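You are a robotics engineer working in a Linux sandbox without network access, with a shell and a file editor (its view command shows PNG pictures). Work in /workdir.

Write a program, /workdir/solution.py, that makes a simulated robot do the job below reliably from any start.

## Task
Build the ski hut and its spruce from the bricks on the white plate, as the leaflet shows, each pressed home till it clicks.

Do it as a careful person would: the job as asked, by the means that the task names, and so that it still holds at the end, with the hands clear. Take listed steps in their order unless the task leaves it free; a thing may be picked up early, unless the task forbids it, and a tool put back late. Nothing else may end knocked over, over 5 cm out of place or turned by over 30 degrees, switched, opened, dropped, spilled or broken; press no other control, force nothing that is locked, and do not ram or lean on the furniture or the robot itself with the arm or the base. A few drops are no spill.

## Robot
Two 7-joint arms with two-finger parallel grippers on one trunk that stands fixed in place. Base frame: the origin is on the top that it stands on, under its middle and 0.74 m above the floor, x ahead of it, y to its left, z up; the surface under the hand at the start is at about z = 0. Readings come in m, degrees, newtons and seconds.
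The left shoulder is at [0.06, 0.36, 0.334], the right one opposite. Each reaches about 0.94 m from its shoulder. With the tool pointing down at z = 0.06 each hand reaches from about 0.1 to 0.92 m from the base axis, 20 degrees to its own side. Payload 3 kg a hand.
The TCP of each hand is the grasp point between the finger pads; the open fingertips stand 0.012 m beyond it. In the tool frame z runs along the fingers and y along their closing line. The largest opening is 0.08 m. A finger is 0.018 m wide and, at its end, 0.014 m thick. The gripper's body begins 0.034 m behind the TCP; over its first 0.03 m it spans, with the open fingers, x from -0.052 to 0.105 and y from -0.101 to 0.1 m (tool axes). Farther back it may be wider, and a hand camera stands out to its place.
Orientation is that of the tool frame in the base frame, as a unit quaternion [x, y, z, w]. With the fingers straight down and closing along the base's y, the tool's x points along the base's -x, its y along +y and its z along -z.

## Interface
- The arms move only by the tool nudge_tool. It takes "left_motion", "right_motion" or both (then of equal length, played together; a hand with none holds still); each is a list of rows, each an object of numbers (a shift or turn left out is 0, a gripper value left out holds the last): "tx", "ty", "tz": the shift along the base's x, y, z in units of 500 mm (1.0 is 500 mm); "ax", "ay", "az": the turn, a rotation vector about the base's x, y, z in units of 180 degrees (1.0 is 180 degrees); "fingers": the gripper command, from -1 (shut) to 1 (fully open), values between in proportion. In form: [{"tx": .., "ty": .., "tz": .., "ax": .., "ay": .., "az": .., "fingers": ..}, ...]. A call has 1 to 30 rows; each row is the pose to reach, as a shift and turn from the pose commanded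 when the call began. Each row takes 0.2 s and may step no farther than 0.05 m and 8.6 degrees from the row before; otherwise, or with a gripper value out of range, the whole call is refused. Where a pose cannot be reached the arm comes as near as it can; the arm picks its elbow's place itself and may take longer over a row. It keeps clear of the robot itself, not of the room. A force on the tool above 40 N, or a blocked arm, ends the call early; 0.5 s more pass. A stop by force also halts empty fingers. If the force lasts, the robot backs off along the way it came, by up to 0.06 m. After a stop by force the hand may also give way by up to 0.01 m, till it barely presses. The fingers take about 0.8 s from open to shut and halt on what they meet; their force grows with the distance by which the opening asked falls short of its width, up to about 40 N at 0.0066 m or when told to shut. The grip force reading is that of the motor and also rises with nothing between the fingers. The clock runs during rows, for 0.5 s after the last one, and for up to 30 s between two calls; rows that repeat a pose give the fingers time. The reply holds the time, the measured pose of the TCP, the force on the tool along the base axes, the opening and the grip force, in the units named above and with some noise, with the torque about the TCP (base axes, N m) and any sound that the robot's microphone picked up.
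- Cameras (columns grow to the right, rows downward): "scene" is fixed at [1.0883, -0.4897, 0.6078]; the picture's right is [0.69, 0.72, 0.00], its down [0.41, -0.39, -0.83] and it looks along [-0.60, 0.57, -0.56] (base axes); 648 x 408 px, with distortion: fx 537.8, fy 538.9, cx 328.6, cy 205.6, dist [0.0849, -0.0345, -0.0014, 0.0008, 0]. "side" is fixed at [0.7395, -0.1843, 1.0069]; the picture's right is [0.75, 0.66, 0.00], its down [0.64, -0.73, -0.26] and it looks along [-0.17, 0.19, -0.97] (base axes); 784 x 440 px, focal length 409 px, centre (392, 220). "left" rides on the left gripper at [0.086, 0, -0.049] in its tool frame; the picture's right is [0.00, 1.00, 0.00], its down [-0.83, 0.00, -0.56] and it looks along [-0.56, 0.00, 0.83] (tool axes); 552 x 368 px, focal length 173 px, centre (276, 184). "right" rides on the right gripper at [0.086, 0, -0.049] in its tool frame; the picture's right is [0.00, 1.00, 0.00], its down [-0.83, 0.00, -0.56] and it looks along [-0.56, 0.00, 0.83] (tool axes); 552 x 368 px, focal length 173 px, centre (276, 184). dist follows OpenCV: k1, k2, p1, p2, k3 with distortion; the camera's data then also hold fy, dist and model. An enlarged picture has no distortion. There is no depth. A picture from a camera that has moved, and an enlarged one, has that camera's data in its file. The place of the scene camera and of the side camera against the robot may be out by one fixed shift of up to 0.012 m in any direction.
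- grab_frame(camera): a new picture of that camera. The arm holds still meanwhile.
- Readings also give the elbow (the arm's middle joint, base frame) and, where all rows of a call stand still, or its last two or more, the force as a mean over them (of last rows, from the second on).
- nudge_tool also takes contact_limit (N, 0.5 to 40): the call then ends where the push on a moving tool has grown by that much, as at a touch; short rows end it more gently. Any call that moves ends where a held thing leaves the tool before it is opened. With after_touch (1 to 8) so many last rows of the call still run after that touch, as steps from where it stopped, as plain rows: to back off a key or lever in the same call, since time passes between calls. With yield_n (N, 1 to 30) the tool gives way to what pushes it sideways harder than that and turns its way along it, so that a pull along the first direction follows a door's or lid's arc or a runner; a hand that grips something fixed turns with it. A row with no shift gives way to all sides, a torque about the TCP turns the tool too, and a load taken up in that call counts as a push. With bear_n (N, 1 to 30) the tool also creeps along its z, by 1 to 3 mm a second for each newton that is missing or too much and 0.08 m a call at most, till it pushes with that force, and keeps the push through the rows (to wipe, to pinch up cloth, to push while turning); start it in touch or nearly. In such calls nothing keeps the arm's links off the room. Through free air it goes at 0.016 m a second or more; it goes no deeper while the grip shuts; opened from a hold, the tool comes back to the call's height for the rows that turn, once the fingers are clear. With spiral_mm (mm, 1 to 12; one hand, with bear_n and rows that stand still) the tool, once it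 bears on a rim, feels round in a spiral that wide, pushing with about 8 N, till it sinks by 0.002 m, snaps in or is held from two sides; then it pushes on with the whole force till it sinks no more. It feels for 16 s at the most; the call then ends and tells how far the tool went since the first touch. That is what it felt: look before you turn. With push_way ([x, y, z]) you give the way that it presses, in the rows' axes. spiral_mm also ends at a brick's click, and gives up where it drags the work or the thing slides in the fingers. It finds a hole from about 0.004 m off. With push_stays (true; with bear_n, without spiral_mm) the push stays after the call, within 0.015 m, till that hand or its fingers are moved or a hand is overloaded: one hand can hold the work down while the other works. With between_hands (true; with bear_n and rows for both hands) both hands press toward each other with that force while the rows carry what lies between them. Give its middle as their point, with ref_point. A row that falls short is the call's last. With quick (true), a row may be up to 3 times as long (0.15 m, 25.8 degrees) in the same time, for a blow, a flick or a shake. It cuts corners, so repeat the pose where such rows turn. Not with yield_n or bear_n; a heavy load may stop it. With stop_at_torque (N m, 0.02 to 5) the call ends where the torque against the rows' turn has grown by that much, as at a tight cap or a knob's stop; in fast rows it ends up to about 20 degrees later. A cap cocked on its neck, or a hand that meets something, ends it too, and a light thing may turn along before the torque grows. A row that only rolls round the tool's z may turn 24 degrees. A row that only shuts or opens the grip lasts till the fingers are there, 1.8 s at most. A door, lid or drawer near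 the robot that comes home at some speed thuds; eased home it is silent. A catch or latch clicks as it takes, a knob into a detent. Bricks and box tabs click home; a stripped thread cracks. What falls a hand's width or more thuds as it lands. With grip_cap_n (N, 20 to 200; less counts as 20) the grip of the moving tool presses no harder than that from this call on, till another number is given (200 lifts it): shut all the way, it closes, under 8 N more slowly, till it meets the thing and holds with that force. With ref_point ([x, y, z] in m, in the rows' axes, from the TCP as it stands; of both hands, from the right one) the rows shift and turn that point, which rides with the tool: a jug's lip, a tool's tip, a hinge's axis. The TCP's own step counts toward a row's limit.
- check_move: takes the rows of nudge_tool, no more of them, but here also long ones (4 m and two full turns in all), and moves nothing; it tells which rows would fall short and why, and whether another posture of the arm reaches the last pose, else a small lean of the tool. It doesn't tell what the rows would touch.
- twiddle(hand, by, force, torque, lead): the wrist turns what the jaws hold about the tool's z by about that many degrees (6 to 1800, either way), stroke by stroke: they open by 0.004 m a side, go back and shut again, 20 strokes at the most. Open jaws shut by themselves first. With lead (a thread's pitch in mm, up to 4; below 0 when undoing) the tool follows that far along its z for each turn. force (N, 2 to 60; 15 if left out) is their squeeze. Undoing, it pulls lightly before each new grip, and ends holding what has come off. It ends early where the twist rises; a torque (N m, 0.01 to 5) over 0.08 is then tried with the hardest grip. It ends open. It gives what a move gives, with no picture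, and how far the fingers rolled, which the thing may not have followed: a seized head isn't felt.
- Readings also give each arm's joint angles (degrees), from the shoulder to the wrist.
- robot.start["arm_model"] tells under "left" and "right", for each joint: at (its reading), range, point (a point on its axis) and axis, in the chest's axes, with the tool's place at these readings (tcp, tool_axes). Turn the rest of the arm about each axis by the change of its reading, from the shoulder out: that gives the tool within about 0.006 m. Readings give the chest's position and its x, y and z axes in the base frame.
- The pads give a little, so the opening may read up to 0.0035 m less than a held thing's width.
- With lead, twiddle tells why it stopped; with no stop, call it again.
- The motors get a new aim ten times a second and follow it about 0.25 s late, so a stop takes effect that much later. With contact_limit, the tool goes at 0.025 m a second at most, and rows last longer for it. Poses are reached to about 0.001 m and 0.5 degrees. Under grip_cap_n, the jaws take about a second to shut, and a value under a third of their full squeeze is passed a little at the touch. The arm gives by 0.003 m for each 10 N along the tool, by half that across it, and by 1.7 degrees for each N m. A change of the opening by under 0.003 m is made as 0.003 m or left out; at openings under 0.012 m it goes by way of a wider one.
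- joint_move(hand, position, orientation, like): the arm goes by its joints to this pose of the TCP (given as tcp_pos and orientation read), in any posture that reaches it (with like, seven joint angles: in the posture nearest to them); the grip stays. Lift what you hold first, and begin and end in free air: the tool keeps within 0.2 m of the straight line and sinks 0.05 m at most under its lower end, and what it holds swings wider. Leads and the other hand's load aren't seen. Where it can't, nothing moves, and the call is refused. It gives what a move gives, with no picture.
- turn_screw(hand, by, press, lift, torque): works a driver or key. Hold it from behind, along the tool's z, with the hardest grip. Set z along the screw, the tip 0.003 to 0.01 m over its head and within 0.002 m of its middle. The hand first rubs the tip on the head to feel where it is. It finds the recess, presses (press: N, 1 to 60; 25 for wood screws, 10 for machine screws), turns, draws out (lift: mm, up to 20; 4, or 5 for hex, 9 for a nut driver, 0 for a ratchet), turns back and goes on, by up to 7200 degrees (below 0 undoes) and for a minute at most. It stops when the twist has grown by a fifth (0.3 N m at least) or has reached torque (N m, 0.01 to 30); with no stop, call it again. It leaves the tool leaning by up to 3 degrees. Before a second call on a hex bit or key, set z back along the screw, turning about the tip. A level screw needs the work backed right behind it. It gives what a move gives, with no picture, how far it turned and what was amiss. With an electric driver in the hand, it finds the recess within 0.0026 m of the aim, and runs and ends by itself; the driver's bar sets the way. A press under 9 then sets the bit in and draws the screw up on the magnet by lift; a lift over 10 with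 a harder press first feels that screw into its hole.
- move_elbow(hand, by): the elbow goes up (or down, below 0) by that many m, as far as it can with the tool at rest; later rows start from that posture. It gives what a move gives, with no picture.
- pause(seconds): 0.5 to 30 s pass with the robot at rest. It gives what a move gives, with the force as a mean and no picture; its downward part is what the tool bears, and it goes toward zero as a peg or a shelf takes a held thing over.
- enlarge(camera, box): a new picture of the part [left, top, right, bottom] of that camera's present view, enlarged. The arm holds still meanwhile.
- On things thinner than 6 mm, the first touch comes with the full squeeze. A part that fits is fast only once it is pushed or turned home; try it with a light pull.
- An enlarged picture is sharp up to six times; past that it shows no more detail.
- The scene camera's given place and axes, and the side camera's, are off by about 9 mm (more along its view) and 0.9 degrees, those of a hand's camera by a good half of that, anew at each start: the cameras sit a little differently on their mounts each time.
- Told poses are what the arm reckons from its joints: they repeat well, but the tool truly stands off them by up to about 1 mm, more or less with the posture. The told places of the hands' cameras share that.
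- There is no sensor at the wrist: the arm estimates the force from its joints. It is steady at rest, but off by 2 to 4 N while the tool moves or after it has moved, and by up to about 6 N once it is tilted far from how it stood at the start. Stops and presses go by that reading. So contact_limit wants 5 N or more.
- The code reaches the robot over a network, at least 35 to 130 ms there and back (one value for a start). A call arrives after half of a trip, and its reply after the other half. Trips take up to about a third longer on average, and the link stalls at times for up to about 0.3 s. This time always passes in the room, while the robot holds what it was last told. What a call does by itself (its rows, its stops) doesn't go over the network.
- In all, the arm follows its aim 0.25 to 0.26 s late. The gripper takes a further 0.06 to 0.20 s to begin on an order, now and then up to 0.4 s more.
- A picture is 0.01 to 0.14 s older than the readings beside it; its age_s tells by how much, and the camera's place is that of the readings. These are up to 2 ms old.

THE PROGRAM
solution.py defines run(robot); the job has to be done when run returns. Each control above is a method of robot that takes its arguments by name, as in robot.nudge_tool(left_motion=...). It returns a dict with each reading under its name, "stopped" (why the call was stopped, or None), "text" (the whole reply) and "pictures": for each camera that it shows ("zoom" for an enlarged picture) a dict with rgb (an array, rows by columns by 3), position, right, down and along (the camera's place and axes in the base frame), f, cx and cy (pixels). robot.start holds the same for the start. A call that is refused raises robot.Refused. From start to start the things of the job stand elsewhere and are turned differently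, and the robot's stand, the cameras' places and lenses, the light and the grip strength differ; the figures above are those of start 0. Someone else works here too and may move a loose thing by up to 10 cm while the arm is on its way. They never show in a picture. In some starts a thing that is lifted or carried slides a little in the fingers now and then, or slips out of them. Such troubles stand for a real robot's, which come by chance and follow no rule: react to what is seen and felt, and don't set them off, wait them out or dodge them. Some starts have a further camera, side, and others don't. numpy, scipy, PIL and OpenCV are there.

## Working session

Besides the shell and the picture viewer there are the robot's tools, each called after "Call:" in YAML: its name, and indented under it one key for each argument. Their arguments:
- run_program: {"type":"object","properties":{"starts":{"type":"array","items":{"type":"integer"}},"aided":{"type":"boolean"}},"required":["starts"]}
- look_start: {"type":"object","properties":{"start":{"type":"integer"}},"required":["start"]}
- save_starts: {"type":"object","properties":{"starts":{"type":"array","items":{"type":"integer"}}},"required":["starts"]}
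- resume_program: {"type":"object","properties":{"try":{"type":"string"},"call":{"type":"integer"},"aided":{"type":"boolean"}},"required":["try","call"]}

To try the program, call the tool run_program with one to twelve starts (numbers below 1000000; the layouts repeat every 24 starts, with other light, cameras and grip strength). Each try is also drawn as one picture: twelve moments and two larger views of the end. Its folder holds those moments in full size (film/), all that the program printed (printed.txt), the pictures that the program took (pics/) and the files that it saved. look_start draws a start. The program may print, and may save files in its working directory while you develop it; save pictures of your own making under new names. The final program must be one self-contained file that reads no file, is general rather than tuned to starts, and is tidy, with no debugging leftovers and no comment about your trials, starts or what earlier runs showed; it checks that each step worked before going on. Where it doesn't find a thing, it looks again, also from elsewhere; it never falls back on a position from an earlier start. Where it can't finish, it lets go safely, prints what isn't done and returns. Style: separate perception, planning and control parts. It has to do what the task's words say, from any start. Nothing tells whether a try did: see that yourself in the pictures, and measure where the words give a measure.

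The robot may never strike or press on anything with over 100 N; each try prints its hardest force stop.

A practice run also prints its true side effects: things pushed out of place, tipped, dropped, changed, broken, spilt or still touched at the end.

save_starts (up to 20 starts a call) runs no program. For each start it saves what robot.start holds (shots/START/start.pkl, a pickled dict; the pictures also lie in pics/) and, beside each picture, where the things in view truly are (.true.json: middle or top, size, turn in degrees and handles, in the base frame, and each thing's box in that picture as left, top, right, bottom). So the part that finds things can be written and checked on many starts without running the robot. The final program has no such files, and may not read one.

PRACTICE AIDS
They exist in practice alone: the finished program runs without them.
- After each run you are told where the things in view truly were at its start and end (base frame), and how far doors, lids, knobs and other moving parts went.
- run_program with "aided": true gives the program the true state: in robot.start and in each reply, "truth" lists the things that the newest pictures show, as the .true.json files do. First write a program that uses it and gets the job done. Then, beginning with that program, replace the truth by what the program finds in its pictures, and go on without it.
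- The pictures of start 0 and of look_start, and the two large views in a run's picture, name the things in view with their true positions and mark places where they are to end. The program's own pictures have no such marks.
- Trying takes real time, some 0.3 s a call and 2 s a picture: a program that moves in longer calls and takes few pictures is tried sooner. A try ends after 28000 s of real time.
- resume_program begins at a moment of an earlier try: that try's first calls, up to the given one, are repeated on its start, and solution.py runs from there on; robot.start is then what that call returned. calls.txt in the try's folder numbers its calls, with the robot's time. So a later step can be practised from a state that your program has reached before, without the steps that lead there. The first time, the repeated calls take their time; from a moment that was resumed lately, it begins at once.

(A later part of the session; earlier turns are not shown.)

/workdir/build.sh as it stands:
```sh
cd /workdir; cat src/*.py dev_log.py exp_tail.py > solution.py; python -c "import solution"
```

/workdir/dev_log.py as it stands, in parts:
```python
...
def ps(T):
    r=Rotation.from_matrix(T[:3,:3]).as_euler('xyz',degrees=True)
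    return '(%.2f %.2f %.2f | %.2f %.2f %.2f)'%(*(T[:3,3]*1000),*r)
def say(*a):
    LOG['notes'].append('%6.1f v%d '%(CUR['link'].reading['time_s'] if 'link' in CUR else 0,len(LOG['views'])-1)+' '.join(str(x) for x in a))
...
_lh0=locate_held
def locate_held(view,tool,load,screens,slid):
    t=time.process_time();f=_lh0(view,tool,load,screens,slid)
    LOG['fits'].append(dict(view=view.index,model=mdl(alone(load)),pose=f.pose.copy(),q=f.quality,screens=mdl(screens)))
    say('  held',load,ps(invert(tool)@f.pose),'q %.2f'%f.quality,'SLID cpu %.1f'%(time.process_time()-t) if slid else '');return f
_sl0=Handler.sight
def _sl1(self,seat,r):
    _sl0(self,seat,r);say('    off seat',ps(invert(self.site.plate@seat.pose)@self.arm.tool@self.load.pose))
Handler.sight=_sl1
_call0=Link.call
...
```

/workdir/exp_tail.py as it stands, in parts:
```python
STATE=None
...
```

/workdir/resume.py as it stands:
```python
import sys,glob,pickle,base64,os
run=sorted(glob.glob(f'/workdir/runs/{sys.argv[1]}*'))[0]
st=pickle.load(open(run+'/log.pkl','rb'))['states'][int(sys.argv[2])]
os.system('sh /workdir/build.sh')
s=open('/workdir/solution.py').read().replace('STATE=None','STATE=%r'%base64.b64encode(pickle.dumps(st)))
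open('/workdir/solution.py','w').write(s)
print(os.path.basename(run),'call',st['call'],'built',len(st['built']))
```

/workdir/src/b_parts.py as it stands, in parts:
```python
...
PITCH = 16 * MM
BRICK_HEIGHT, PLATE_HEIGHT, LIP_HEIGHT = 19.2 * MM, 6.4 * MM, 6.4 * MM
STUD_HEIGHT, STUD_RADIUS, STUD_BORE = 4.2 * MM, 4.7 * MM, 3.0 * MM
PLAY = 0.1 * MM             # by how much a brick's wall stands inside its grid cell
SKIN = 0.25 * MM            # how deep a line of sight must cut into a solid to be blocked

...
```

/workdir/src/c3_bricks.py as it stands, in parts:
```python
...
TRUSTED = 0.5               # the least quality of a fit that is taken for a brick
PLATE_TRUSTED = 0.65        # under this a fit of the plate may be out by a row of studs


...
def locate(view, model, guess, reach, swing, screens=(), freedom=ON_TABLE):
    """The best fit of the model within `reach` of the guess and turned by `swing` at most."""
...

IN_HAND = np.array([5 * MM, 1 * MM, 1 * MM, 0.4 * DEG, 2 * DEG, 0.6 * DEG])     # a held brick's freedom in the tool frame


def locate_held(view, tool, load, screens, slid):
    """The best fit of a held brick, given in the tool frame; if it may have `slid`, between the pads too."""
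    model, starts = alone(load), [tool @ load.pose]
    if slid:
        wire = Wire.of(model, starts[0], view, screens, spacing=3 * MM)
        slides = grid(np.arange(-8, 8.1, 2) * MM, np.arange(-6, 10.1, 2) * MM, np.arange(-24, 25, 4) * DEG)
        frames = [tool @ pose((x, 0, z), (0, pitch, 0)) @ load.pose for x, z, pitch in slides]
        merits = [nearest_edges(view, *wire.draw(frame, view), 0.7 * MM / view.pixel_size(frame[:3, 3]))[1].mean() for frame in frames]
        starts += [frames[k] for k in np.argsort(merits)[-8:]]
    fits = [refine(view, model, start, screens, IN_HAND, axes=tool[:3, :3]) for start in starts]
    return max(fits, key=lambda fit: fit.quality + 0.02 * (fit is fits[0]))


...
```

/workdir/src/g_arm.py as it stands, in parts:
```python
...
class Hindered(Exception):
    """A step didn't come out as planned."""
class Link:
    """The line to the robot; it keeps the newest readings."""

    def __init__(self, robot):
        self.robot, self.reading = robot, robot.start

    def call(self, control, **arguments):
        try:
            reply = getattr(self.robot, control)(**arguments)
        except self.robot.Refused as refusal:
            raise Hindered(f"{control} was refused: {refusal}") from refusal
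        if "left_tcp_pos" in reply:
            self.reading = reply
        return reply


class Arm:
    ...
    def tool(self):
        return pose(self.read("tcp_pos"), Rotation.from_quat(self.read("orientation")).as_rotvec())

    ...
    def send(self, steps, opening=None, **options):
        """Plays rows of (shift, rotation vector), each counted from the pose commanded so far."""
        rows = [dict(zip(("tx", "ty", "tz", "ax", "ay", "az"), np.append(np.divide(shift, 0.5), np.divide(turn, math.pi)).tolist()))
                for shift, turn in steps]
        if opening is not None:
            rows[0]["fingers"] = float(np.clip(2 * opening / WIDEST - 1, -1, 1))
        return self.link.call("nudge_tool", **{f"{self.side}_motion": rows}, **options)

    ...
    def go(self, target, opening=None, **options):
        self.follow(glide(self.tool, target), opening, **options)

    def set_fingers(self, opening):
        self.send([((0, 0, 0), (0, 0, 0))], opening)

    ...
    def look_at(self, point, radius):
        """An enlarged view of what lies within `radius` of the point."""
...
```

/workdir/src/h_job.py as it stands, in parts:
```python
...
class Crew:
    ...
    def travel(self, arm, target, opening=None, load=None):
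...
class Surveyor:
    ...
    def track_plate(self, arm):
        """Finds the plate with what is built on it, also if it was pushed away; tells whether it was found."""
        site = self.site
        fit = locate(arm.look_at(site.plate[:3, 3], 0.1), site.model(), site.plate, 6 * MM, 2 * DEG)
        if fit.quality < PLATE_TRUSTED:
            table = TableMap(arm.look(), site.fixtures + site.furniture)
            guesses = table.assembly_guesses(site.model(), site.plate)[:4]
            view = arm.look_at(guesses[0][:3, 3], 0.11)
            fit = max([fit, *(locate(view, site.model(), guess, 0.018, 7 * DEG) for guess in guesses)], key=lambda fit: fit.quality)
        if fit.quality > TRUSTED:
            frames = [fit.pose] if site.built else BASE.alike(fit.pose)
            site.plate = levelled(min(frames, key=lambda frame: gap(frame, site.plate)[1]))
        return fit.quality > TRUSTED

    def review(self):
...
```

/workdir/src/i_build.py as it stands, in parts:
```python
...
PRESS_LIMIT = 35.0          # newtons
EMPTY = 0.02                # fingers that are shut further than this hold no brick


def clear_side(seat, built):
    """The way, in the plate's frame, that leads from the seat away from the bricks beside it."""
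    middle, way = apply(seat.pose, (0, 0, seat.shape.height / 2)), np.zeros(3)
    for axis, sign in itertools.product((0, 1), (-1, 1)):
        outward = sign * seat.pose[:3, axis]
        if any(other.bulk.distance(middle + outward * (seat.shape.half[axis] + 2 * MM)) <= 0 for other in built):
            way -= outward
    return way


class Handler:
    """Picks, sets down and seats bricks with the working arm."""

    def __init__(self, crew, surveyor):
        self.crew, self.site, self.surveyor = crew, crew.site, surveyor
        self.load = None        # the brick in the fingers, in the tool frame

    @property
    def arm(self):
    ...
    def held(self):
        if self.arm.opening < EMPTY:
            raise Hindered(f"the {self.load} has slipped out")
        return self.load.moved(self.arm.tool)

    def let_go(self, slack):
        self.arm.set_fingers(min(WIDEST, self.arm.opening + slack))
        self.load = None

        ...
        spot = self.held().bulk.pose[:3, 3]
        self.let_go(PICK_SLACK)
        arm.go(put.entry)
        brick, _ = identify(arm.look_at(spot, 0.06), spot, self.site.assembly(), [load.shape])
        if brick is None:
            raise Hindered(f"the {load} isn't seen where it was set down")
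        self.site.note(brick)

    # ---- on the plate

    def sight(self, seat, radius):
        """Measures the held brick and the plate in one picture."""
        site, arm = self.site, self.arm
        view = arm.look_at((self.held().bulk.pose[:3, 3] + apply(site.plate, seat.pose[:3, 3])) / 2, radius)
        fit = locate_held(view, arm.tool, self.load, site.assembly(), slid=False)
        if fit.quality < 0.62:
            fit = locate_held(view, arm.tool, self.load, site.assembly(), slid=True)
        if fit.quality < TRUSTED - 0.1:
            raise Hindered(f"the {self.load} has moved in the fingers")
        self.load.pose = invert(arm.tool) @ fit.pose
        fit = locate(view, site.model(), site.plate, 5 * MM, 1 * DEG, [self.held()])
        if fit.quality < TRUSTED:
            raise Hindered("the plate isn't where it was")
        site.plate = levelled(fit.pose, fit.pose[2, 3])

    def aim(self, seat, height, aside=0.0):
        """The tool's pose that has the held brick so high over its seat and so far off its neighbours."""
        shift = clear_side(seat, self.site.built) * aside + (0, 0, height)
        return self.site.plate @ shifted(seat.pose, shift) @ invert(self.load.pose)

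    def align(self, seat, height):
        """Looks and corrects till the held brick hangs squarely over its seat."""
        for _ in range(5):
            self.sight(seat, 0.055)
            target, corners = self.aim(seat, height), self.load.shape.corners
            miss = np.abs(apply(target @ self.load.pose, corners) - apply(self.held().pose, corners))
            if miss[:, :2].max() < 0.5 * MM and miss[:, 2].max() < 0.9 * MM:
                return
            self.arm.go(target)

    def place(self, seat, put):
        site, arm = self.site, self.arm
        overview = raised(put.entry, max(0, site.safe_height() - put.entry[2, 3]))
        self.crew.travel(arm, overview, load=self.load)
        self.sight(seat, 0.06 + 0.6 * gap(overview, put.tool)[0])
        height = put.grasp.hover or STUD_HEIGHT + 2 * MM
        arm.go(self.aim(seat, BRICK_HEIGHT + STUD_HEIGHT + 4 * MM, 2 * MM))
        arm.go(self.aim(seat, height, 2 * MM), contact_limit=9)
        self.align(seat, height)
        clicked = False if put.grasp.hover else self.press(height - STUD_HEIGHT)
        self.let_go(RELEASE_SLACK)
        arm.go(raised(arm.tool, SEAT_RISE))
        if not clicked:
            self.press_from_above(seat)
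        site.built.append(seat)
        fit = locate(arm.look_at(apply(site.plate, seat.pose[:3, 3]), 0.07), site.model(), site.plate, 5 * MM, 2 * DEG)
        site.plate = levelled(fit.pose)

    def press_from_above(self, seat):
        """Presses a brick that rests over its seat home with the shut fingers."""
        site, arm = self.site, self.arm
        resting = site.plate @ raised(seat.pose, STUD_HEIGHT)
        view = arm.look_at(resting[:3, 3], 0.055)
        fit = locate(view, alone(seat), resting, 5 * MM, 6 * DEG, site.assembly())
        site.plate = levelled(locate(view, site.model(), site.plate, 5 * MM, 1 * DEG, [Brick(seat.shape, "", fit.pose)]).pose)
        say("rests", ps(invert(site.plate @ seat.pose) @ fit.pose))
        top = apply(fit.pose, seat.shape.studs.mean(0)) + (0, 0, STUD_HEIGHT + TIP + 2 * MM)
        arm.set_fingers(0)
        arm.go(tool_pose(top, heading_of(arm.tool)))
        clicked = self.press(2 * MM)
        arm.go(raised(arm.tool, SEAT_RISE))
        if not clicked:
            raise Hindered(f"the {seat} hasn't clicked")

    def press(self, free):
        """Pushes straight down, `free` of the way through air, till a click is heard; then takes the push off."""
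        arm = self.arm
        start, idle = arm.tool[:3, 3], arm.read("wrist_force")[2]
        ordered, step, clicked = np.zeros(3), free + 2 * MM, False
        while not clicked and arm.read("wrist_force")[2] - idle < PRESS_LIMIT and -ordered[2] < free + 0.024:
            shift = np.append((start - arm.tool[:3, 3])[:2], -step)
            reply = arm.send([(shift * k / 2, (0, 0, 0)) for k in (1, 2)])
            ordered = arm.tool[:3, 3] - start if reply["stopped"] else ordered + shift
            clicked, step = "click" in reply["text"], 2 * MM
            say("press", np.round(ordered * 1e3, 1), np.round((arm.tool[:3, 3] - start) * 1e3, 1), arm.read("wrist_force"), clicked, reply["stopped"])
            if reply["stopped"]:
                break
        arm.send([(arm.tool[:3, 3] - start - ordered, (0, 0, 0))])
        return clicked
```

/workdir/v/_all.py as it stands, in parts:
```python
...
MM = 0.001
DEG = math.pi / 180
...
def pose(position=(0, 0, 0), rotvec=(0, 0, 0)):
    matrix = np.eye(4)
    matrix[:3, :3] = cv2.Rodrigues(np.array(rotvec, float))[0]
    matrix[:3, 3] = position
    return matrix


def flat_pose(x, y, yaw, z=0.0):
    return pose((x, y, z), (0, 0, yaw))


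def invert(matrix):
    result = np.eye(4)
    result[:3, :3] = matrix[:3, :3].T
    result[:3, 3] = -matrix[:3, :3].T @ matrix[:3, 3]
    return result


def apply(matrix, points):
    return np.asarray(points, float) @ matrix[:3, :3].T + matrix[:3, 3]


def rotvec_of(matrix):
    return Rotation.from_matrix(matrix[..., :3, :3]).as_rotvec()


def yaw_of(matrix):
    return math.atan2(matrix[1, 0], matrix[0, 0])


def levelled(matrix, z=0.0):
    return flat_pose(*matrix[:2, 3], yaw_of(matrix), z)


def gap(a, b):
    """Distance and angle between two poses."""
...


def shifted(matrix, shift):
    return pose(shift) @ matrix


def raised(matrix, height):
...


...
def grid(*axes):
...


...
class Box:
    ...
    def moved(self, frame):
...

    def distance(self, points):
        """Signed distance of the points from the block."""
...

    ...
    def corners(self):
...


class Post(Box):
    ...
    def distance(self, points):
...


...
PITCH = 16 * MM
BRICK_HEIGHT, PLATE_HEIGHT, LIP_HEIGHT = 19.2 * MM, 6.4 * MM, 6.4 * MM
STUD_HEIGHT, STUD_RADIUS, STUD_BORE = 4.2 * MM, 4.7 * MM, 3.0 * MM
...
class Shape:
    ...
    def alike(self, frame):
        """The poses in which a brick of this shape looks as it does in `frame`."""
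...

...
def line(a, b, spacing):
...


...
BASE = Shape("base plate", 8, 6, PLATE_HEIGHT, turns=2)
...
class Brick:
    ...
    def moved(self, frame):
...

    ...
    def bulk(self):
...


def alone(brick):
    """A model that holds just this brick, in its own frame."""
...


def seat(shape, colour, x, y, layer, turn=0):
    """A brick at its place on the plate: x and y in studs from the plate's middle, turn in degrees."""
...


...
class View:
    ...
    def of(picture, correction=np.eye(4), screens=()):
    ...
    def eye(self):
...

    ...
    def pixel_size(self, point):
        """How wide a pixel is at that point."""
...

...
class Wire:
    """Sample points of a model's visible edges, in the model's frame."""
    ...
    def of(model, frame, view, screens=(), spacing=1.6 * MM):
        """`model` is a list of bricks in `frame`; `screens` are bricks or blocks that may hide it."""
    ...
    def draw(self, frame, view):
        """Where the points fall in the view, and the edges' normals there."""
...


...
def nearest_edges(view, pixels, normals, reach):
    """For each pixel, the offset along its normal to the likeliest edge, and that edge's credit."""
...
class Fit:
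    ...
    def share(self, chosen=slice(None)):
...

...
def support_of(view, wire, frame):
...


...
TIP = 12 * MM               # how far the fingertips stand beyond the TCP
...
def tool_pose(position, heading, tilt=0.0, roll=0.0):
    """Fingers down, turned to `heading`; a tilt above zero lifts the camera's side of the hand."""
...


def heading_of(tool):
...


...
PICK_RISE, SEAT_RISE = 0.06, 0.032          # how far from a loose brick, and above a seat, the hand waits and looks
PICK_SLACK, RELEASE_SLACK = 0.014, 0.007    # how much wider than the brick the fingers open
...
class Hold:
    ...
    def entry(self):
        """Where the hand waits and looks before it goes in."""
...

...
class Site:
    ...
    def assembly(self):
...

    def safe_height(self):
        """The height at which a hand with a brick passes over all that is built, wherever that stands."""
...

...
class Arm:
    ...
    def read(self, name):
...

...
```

```bash
cd /workdir && python - <<'E'
def sub(f,a,b,n=1):
    s=open(f).read(); assert a in s,(f,a); open(f,'w').write(s.replace(a,b,n))
sub('src/b_parts.py','19.2 * MM, 6.4 * MM, 6.4 * MM','19.2 * MM, 6.4 * MM, 7.0 * MM')
sub('src/b_parts.py','4.2 * MM, 4.7 * MM, 3.0 * MM','4.1 * MM, 4.65 * MM, 2.82 * MM')
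sub('src/b_parts.py','PLAY = 0.1 * MM  ','PLAY = 0.25 * MM ')
sub('src/b_parts.py','SKIN = 0.25 * MM  ','SKIN = 0.2 * MM   ')
E
grep -n "enlarge\|nudge" runs/012_start18/calls.txt | awk '$2>303 && $2<305' ; cat > solution.py <<'E'
import numpy as np
np.set_printoptions(precision=2,suppress=True,linewidth=150)
def run(robot):
    P=lambda r:np.array(r['left_tcp_pos'])*1e3
    r=robot.nudge_tool(left_motion=[dict(tz=0.04)])
    p0=P(r)
    print('still',[np.round(P(robot.pause(seconds=0.5))-p0,1).tolist() for _ in range(4)])
    print('null rows',[np.round(P(robot.nudge_tool(left_motion=[dict(tx=0)]))-p0,1).tolist() for _ in range(4)])
    rng=np.random.default_rng(0);cmd=np.zeros(3)
    for k in range(16):
        d=np.round(rng.uniform(-1,1,3)*(0.5 if k<8 else 1.2),1);cmd+=d
        a=P(robot.nudge_tool(left_motion=[dict(zip(('tx','ty','tz'),(d/500).tolist()))]))
        b=P(robot.pause(seconds=0.5))
        print(d,'cmd',cmd,'err',a-p0-cmd,'later',b-p0-cmd)
E
```

```text
260:260 303.5 s nudge_tool
261:261 303.6 s enlarge
262:262 304.5 s nudge_tool
263:263 304.6 s enlarge
```

Call:
resume_program:
  try: "012_start18"
  call: 261

```text
start 18: the program ran to its end; ended at 343 s after 41 calls; force stops 0; side effects: hut is still touched; picture: runs/013_start18/film.png
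truly, at the start (base frame, m): white base plate middle [0.516, 0.004, 0.005], turned 2.0 degrees; brown two-by-four brick middle [0.664, -0.138, 0.012], turned 13.0 degrees; brown two-by-two brick middle [0.502, 0.124, 0.012], turned -94.0 degrees; yellow two-by-two brick middle [0.353, -0.033, 0.012], turned 176.0 degrees; brown two-by-four brick middle [0.242, 0.211, 0.012], turned 28.0 degrees; brown two-by-four brick middle [0.641, 0.028, 0.012], turned 12.0 degrees; red two-by-two sloped brick middle [0.192, -0.078, 0.012], turned 10.0 degrees; red two-by-two sloped brick middle [0.198, -0.22, 0.012], turned -6.0 degrees; red two-by-two sloped brick middle [0.324, 0.162, 0.012], turned -19.0 degrees; red two-by-two sloped brick middle [0.816, 0.128, 0.012], turned -25.0 degrees; grey two-by-two brick middle [0.483, -0.107, 0.012], turned -178.0 degrees; white two-by-two building plate middle [0.76, -0.049, 0.005], turned -110.0 degrees; brown round brick middle [0.637, -0.054, 0.012], turned 86.0 degrees; green two-by-four brick middle [0.716, 0.115, 0.012], turned -54.0 degrees; green two-by-two sloped brick middle [0.493, -0.188, 0.012], turned 115.0 degrees; green two-by-two sloped brick middle [0.386, 0.135, 0.012], turned -120.0 degrees
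truly, at the end (base frame, m): white base plate middle [0.518, 0.001, 0.005], turned 2.0 degrees; brown two-by-four brick middle [0.502, 0.0, 0.038], turned 92.0 degrees; brown two-by-two brick middle [0.47, -0.017, 0.018], turned -88.0 degrees; yellow two-by-two brick middle [0.502, -0.016, 0.018], turned -178.0 degrees; brown two-by-four brick middle [0.47, -0.001, 0.037], turned 92.0 degrees; brown two-by-four brick middle [0.485, 0.015, 0.018], turned 2.0 degrees; red two-by-two sloped brick middle [0.504, 0.017, 0.083], turned 2.0 degrees; red two-by-two sloped brick middle [0.198, -0.22, 0.012], turned -6.0 degrees; red two-by-two sloped brick middle [0.324, 0.162, 0.012], turned -19.0 degrees; red two-by-two sloped brick middle [0.816, 0.128, 0.012], turned -25.0 degrees; grey two-by-two brick middle [0.483, -0.107, 0.012], turned -178.0 degrees; white two-by-two building plate middle [0.76, -0.049, 0.005], turned -110.0 degrees; brown round brick middle [0.637, -0.054, 0.012], turned 86.0 degrees; green two-by-four brick middle [0.716, 0.115, 0.012], turned -54.0 degrees; green two-by-two sloped brick middle [0.493, -0.188, 0.012], turned 115.0 degrees; green two-by-two sloped brick middle [0.386, 0.135, 0.012], turned -120.0 degrees
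still [[0.0, -0.2, -0.2], [0.0, -0.1, -0.1], [0.0, -0.1, -0.2], [0.0, -0.2, -0.2]]
null rows [[0.0, -0.2, -0.2], [0.0, -0.2, -0.1], [0.0, -0.2, -0.1], [0.0, -0.2, -0.1]]
[ 0.1 -0.2 -0.5] cmd [ 0.1 -0.2 -0.5] err [-0.1  0.   0.4] later [-0.1  0.   0.3]
[-0.5  0.3  0.4] cmd [-0.4  0.1 -0.1] err [ 0.4 -0.3  0. ] later [ 0.4 -0.2 -0.1]
[0.1 0.2 0. ] cmd [-0.3  0.3 -0.1] err [ 0.3 -0.5 -0.1] later [ 0.3 -0.5  0. ]
[ 0.4  0.3 -0.5] cmd [ 0.1  0.6 -0.6] err [-0.1 -0.8  0.5] later [-0.1 -0.7  0.5]
[ 0.4 -0.5  0.2] cmd [ 0.5  0.1 -0.4] err [-0.5 -0.2  0.2] later [-0.5 -0.2  0.2]
[-0.3  0.4  0. ] cmd [ 0.2  0.5 -0.4] err [-0.2 -0.6  0.2] later [-0.2 -0.7  0.2]
[-0.2 -0.1 -0.5] cmd [ 0.   0.4 -0.9] err [-0.2 -0.3 -0.4] later [-0.2 -0.4 -0.3]
[-0.4  0.2  0.1] cmd [-0.4  0.6 -0.8] err [ 0.2 -0.6 -0.4] later [ 0.2 -0.5 -0.4]
[ 0.3 -0.3  1.2] cmd [-0.1  0.3  0.4] err [ 0.1 -0.4 -0.2] later [ 0.1 -0.4 -0.2]
[1.2 0.4 0.4] cmd [1.1 0.7 0.8] err [0.3 0.1 0.4] later [ 0.1 -0.   0.3]
[ 0.5 -0.3 -0.9] cmd [ 1.6  0.4 -0.1] err [-0.3  0.3  0.1] later [-0.3  0.2  0.1]
[ 0.5  0.1 -0.5] cmd [ 2.1  0.5 -0.6] err [-0.1 -0.4 -0.3] later [-0.1 -0.5 -0.2]
[-0.   0.9  1. ] cmd [2.1 1.4 0.4] err [ 0.1 -0.1 -0.3] later [-0.  -0.2 -0.3]
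[-0.3  0.2 -0.4] cmd [1.8 1.6 0. ] err [ 0.4 -0.4  0.1] later [ 0.  -0.1 -0.2]
[ 0.2 -0.4 -0.3] cmd [ 2.   1.2 -0.3] err [-0.2  0.3  0.2] later [-0.2  0.3  0.2]
[ 0.9 -0.7  0.3] cmd [2.9 0.5 0. ] err [-0.1 -0.5  0.1] later [ 0.1 -0.1  0.3]
```

```bash
cd /workdir
python - <<'E'
def sub(f,a,b,n=1):
    s=open(f).read(); assert a in s,(f,a); open(f,'w').write(s.replace(a,b,n))
sub('src/g_arm.py','''    """The line to the robot; it keeps the newest readings."""

    def __init__(self, robot):
        self.robot, self.reading = robot, robot.start
''','''    """The line to the robot; it keeps the newest readings and counts the clicks that are heard."""

    def __init__(self, robot):
        self.robot, self.reading, self.clicks = robot, robot.start, 0
''')
sub('src/g_arm.py','''            self.reading = reply
        return reply
''','''            self.reading = reply
        self.clicks += any(line.startswith("heard") and "click" in line for line in reply["text"].splitlines())
        return reply
''')
sub('src/g_arm.py','''    def set_fingers(self, opening):''','''    def settle(self, target, offset):
        """Makes a small move by way of a pose `offset` from the target, so that the joints' friction always errs alike."""
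        start = self.tool
        via = shifted(target, offset) @ flat_pose(0, 0, 0.6 * DEG)
        self.send([(p[:3, 3] - start[:3, 3], rotvec_of(p @ invert(start))) for p in (via, via, target)])

    def press(self, free, limit, drag=(0, 0, 0)):
        """Pushes straight down, `free` of the way through air, till a click is heard or the force reaches `limit`.

        Once in touch, the tool goes aside and turns by `drag` (x, y, angle). The push is taken off at the end.
        """
        start, idle, clicks = self.tool, self.read("wrist_force")[2], self.link.clicks
        course, ordered, step = start, np.zeros((2, 3)), free + 2 * MM

        def beyond(frame):
            return np.array([self.tool[:3, 3] - frame[:3, 3], rotvec_of(self.tool @ invert(frame))])

        while self.link.clicks == clicks and self.read("wrist_force")[2] - idle < limit and -ordered[0, 2] < free + 0.024:
            move = -beyond(course)
            move[0, 2] = -step
            if self.send([move / 2, move])["stopped"]:
                return
            ordered, step = ordered + move, 2 * MM
            course = shifted(start, (*drag[:2], 0)) @ flat_pose(0, 0, -drag[2])
            say("press", np.round(ordered[0] * 1e3, 1), np.round(beyond(start)[0] * 1e3, 1), np.round(beyond(start)[1] / DEG, 1), self.read("wrist_force"))
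        self.send([beyond(start) - ordered])

    def set_fingers(self, opening):''')
sub('src/c3_bricks.py','''PLATE_TRUSTED = 0.65        # under this a fit of the plate may be out by a row of studs
''','')
sub('src/c3_bricks.py','''IN_HAND = np''','''def is_sound(view, model, fit, screens=()):
    """Whether a fit of the plate is borne out by its outline, and better than it would be a row of studs away."""
    def outline_share(frame):
        wire = Wire.of(model, frame, view, screens, spacing=3 * MM)
        return Fit(frame, wire, support_of(view, wire, frame)).share(~wire.on_stud)

    shares = [outline_share(fit.pose @ pose(step)) for step in grid((0, -PITCH, PITCH), (0, -PITCH, PITCH), [0])]
    say("sound", np.round(shares, 2))
    return fit.quality > TRUSTED - 0.1 and shares[0] > max(0.4, *shares[1:])


IN_HAND = np''')
sub('src/h_job.py','''        fit = locate(arm.look_at(site.plate[:3, 3], 0.1), site.model(), site.plate, 6 * MM, 2 * DEG)
        if fit.quality < PLATE_TRUSTED:
            table''','''        view = arm.look_at(site.plate[:3, 3], 0.1)
        fit = locate(view, site.model(), site.plate, 6 * MM, 2 * DEG)
        if not is_sound(view, site.model(), fit):
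            table''')
sub('src/h_job.py','''            fit = max([fit, *(locate(view, site.model(), guess, 0.018, 7 * DEG) for guess in guesses)], key=lambda fit: fit.quality)
        if fit.quality > TRUSTED:
            frames = [fit.pose] if site.built else BASE.alike(fit.pose)
            site.plate = levelled(min(frames, key=lambda frame: gap(frame, site.plate)[1]))
        return fit.quality > TRUSTED
''','''            fit = max((locate(view, site.model(), guess, 0.018, 7 * DEG) for guess in guesses), key=lambda fit: fit.quality)
            if not is_sound(view, site.model(), fit):
                return False
        frames = [fit.pose] if site.built else BASE.alike(fit.pose)
        site.plate = levelled(min(frames, key=lambda frame: gap(frame, site.plate)[1]))
        return True
''')
s=open('src/i_build.py').read()
a=s.index('def clear_side'); b=s.index('class Handler')
s=s[:a]+'''def clear_side(seat, built):
    """The diagonal, in the plate's frame, that leads from the seat away from any bricks beside it."""
    middle, way = apply(seat.pose, (0, 0, 0.5 * PLATE_HEIGHT)), np.array([1.0, 1.0, 0.0])
    for axis in (0, 1):
        beside = middle + np.eye(3)[axis] * (np.abs(seat.pose[axis, :2]) @ seat.shape.half + 2 * MM)
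        if any(other.shape.block.moved(other.pose).distance(beside) <= 0 for other in built):
            way[axis] = -1
    return way


'''+s[b:]
a=s.index('    # ---- on the plate')
s=s[:a]+'''    # ---- on the plate

    def sight_plate(self, view, screens=()):
        site = self.site
        fit = locate(view, site.model(), site.plate, 5 * MM, 1.5 * DEG, screens)
        if not is_sound(view, site.model(), fit, screens):
            raise Hindered("the plate isn't where it was")
        site.plate = levelled(fit.pose, fit.pose[2, 3])

    def sight(self, seat, radius=0.055):
        """Measures the held brick and the plate in one picture; gives the brick's pose in its seat's frame."""
        site, arm = self.site, self.arm
        view = arm.look_at((self.held().bulk.pose[:3, 3] + apply(site.plate, seat.pose[:3, 3])) / 2, radius)
        fit = locate_held(view, arm.tool, self.load, site.assembly())
        if fit.quality < TRUSTED - 0.1:
            raise Hindered(f"the {self.load} has moved in the fingers")
        self.load.pose = invert(arm.tool) @ fit.pose
        self.sight_plate(view, [self.held()])
        return invert(site.plate @ seat.pose) @ fit.pose

    def aim(self, seat, height, aside=0.0):
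        """The tool's pose that has the held brick so high over its seat and so far off its neighbours."""
        shift = clear_side(seat, self.site.built) * aside + (0, 0, height)
        return self.site.plate @ shifted(seat.pose, shift) @ invert(self.load.pose)

    def align(self, seat, height):
        """Corrects and looks till the held brick hangs squarely over its seat; gives its height there."""
        for _ in range(5):
            target = self.aim(seat, height)
            self.arm.settle(target, (self.aim(seat, height + 3 * MM, 1.2 * MM) - target)[:3, 3])
            offset = self.sight(seat)
            if stray(seat.shape, offset) < 0.4 * MM and abs(offset[2, 3] - height) < 0.8 * MM:
                break
        return offset[2, 3]

    def place(self, seat, put):
        site, arm, clicks = self.site, self.arm, self.crew.link.clicks
        overview = raised(put.entry, max(0, site.safe_height() - put.entry[2, 3]))
        self.crew.travel(arm, overview, load=self.load)
        self.sight(seat, 0.06 + 0.6 * gap(overview, put.tool)[0])
        height = put.grasp.hover or STUD_HEIGHT + 2 * MM
        arm.go(self.aim(seat, BRICK_HEIGHT + STUD_HEIGHT + 4 * MM, 2 * MM))
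        arm.go(self.aim(seat, height + 3 * MM, 2 * MM), contact_limit=9)
        self.sight(seat)
        for _ in range(3):
            hanging = self.align(seat, height)
            if put.grasp.hover:
                break
            arm.press(hanging - STUD_HEIGHT, PRESS_LIMIT)
            if self.crew.link.clicks > clicks or self.sight(seat)[2, 3] < SUNK:
                break
        self.let_go(RELEASE_SLACK)
        arm.go(raised(arm.tool, SEAT_RISE))
        for attempt in range(5):
            if self.crew.link.clicks > clicks:
                site.built.append(seat)
                self.sight_plate(arm.look_at(apply(site.plate, seat.pose[:3, 3]), 0.07))
                return
            self.press_from_above(seat, attempt)
        raise Hindered(f"the {seat} hasn't clicked")

    def press_from_above(self, seat, attempt):
        """Presses a brick that rests over its seat with the shut fingers, drawing it into line as they touch it."""
        site, arm = self.site, self.arm
        view = arm.look_at(apply(site.plate, seat.bulk.pose[:3, 3]), 0.055)
        fit = locate(view, alone(seat), site.plate @ raised(seat.pose, 0.7 * STUD_HEIGHT), 5 * MM, 6 * DEG, site.assembly(), RESTING)
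        self.sight_plate(view, [Brick(seat.shape, seat.colour, fit.pose)])
        if fit.quality < TRUSTED - 0.1:
            raise Hindered(f"the {seat} isn't over its seat")
        home = site.plate @ seat.pose
        offset, drag = invert(home) @ fit.pose, np.zeros(3)
        say("rests", ps(offset))
        if offset[2, 3] > SUNK and stray(seat.shape, offset) > 0.5 * MM:
            spot = seat.shape.studs.mean(0)
            drag = np.append((apply(home, spot) - apply(fit.pose, spot))[:2], -yaw_of(offset)) * (1.2 + 0.2 * attempt)
        top = apply(fit.pose, seat.shape.studs.mean(0)) + (0, 0, STUD_HEIGHT + TIP + 2 * MM)
        arm.go(tool_pose(top + (0, 0, 0.012), heading_of(arm.tool)), 0)
        arm.set_fingers(0)
        arm.go(tool_pose(top, heading_of(arm.tool)))
        arm.press(2 * MM, PRESS_LIMIT, drag)
        arm.go(raised(arm.tool, 0.025), 0.04)


'''
s=s.replace('''EMPTY = 0.02  ''','''SUNK = 2 * MM               # a brick that stands lower than this over its seat has taken in the studs
EMPTY = 0.02  ''')
s=s.replace('''def clear_side''','''def stray(shape, offset):
    """How far sideways, at most, the offset takes a corner of the brick's foot."""
    foot = shape.corners[shape.corners[:, 2] == 0]
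    return np.linalg.norm((apply(offset, foot) - foot)[:, :2], axis=1).max()


def clear_side''',1)
open('src/i_build.py','w').write(s)
sub('src/c3_bricks.py','''def locate_held(view, tool, load, screens, slid):
    """The best fit of a held brick, given in the tool frame; if it may have `slid`, between the pads too."""
    model, starts = alone(load), [tool @ load.pose]
    if slid:
        wire = Wire.of(model, starts[0], view, screens, spacing=3 * MM)
        slides = grid(np.arange(-8, 8.1, 2) * MM, np.arange(-6, 10.1, 2) * MM, np.arange(-24, 25, 4) * DEG)
        frames = [tool @ pose((x, 0, z), (0, pitch, 0)) @ load.pose for x, z, pitch in slides]
        merits = [nearest_edges(view, *wire.draw(frame, view), 0.7 * MM / view.pixel_size(frame[:3, 3]))[1].mean() for frame in frames]
        starts += [frames[k] for k in np.argsort(merits)[-8:]]
    fits''','''def locate_held(view, tool, load, screens):
    """The best fit of a held brick, given in the tool frame, that may have slid or turned between the pads."""
    model, start = alone(load), tool @ load.pose
    wire, reach = Wire.of(model, start, view, screens, spacing=3 * MM), 0.7 * MM / view.pixel_size(start[:3, 3])
    slides = grid(np.arange(-8, 8.1, 2) * MM, np.arange(-6, 10.1, 2) * MM, np.arange(-24, 25, 4) * DEG)
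    frames = [tool @ pose((x, 0, z), (0, pitch, 0)) @ load.pose for x, z, pitch in slides] if len(wire.points) else []
    merits = [nearest_edges(view, *wire.draw(frame, view), reach)[1].mean() for frame in frames]
    starts = [start] + [frames[k] for k in np.argsort(merits)[-6:]]
    fits''')
sub('src/c3_bricks.py','''IN_HAND = np''','''RESTING = np.array([1.0, 1.0, 3 * MM, 1.5 * DEG, 1.5 * DEG, 9.0])               # that of a brick on top of studs
IN_HAND = np''')
sub('dev_log.py','''def locate_held(view,tool,load,screens,slid):
    t=time.process_time();f=_lh0(view,tool,load,screens,slid)''','''def locate_held(view,tool,load,screens):
    t=time.process_time();f=_lh0(view,tool,load,screens)''')
sub('dev_log.py',""",'SLID cpu %.1f'%(time.process_time()-t) if slid else '')""",")")
sub('dev_log.py','''def _sl1(self,seat,r):
    _sl0(self,seat,r);say('    off seat',ps(invert(self.site.plate@seat.pose)@self.arm.tool@self.load.pose))
''','''def _sl1(self,*a):
    o=_sl0(self,*a);say('    off seat',ps(o));return o
''')
E
cat >> dev_log.py <<'E'
_lg0=Handler.let_go
def _lg1(self,slack):
    if slack==RELEASE_SLACK and CUR.get('seat') is not None and self.crew.link.clicks>CUR['clicks']:
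        say('BIAS');self.sight(CUR['seat'])
    _lg0(self,slack)
Handler.let_go=_lg1
_pl0=Handler.place
def _pl1(self,seat,put):
    CUR['seat']=seat;CUR['clicks']=self.crew.link.clicks
    _pl0(self,seat,put)
Handler.place=_pl1
E
cp dev_log.py /tmp/dev_log_clean.py
cat >> dev_log.py <<'E'
_al0=Handler.align
def _al1(self,seat,height):
    h=_al0(self,seat,height)
    if height>8*MM:
        d=clear_side(seat,self.site.built)*(1.6*MM,1.1*MM,0)
        self.arm.go(shifted(self.arm.tool,self.site.plate[:3,:3]@d)@flat_pose(0,0,2*DEG));say('FORCED');self.sight(seat)
    return h
Handler.align=_al1
E
python resume.py 012 7; cp /tmp/dev_log_clean.py dev_log.py
```

```text
012_start18 call 280 built 6
```

Call:
resume_program:
  try: "012_start18"
  call: 280

```text
start 18: the program ran to its end; ended at 745 s after 393 calls; force stops 0; side effects: none; picture: runs/014_start18/film.png
truly, at the start (base frame, m): white base plate middle [0.516, 0.004, 0.005], turned 2.0 degrees; brown two-by-four brick middle [0.664, -0.138, 0.012], turned 13.0 degrees; brown two-by-two brick middle [0.502, 0.124, 0.012], turned -94.0 degrees; yellow two-by-two brick middle [0.353, -0.033, 0.012], turned 176.0 degrees; brown two-by-four brick middle [0.242, 0.211, 0.012], turned 28.0 degrees; brown two-by-four brick middle [0.641, 0.028, 0.012], turned 12.0 degrees; red two-by-two sloped brick middle [0.192, -0.078, 0.012], turned 10.0 degrees; red two-by-two sloped brick middle [0.198, -0.22, 0.012], turned -6.0 degrees; red two-by-two sloped brick middle [0.324, 0.162, 0.012], turned -19.0 degrees; red two-by-two sloped brick middle [0.816, 0.128, 0.012], turned -25.0 degrees; grey two-by-two brick middle [0.483, -0.107, 0.012], turned -178.0 degrees; white two-by-two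 building plate middle [0.76, -0.049, 0.005], turned -110.0 degrees; brown round brick middle [0.637, -0.054, 0.012], turned 86.0 degrees; green two-by-four brick middle [0.716, 0.115, 0.012], turned -54.0 degrees; green two-by-two sloped brick middle [0.493, -0.188, 0.012], turned 115.0 degrees; green two-by-two sloped brick middle [0.386, 0.135, 0.012], turned -120.0 degrees
truly, at the end (base frame, m): white base plate middle [0.53, 0.006, 0.005], turned 3.0 degrees; brown two-by-four brick middle [0.514, 0.005, 0.037], turned 93.0 degrees; brown two-by-two brick middle [0.483, -0.012, 0.018], turned -87.0 degrees; yellow two-by-two brick middle [0.515, -0.011, 0.018], turned -177.0 degrees; brown two-by-four brick middle [0.482, 0.004, 0.037], turned 93.0 degrees; brown two-by-four brick middle [0.498, 0.02, 0.018], turned 3.0 degrees; red two-by-two sloped brick middle [0.514, 0.021, 0.057], turned 3.0 degrees; red two-by-two sloped brick middle [0.482, 0.02, 0.057], turned -177.0 degrees; red two-by-two sloped brick middle [0.483, -0.012, 0.057], turned -177.0 degrees; red two-by-two sloped brick middle [0.515, -0.011, 0.057], turned 3.0 degrees; grey two-by-two brick middle [0.498, 0.02, 0.076], turned -177.0 degrees; white two-by-two building plate middle [0.499, -0.012, 0.069], turned -88.0 degrees; brown round brick middle [0.578, 0.008, 0.018], turned 93.0 degrees; green two-by-four brick middle [0.578, 0.008, 0.037], turned -87.0 degrees; green two-by-two sloped brick middle [0.578, 0.024, 0.057], turned 93.0 degrees; green two-by-two sloped brick middle [0.579, -0.008, 0.056], turned -87.0 degrees
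built 16
real 601 s, cpu 43 s, 94 views
```

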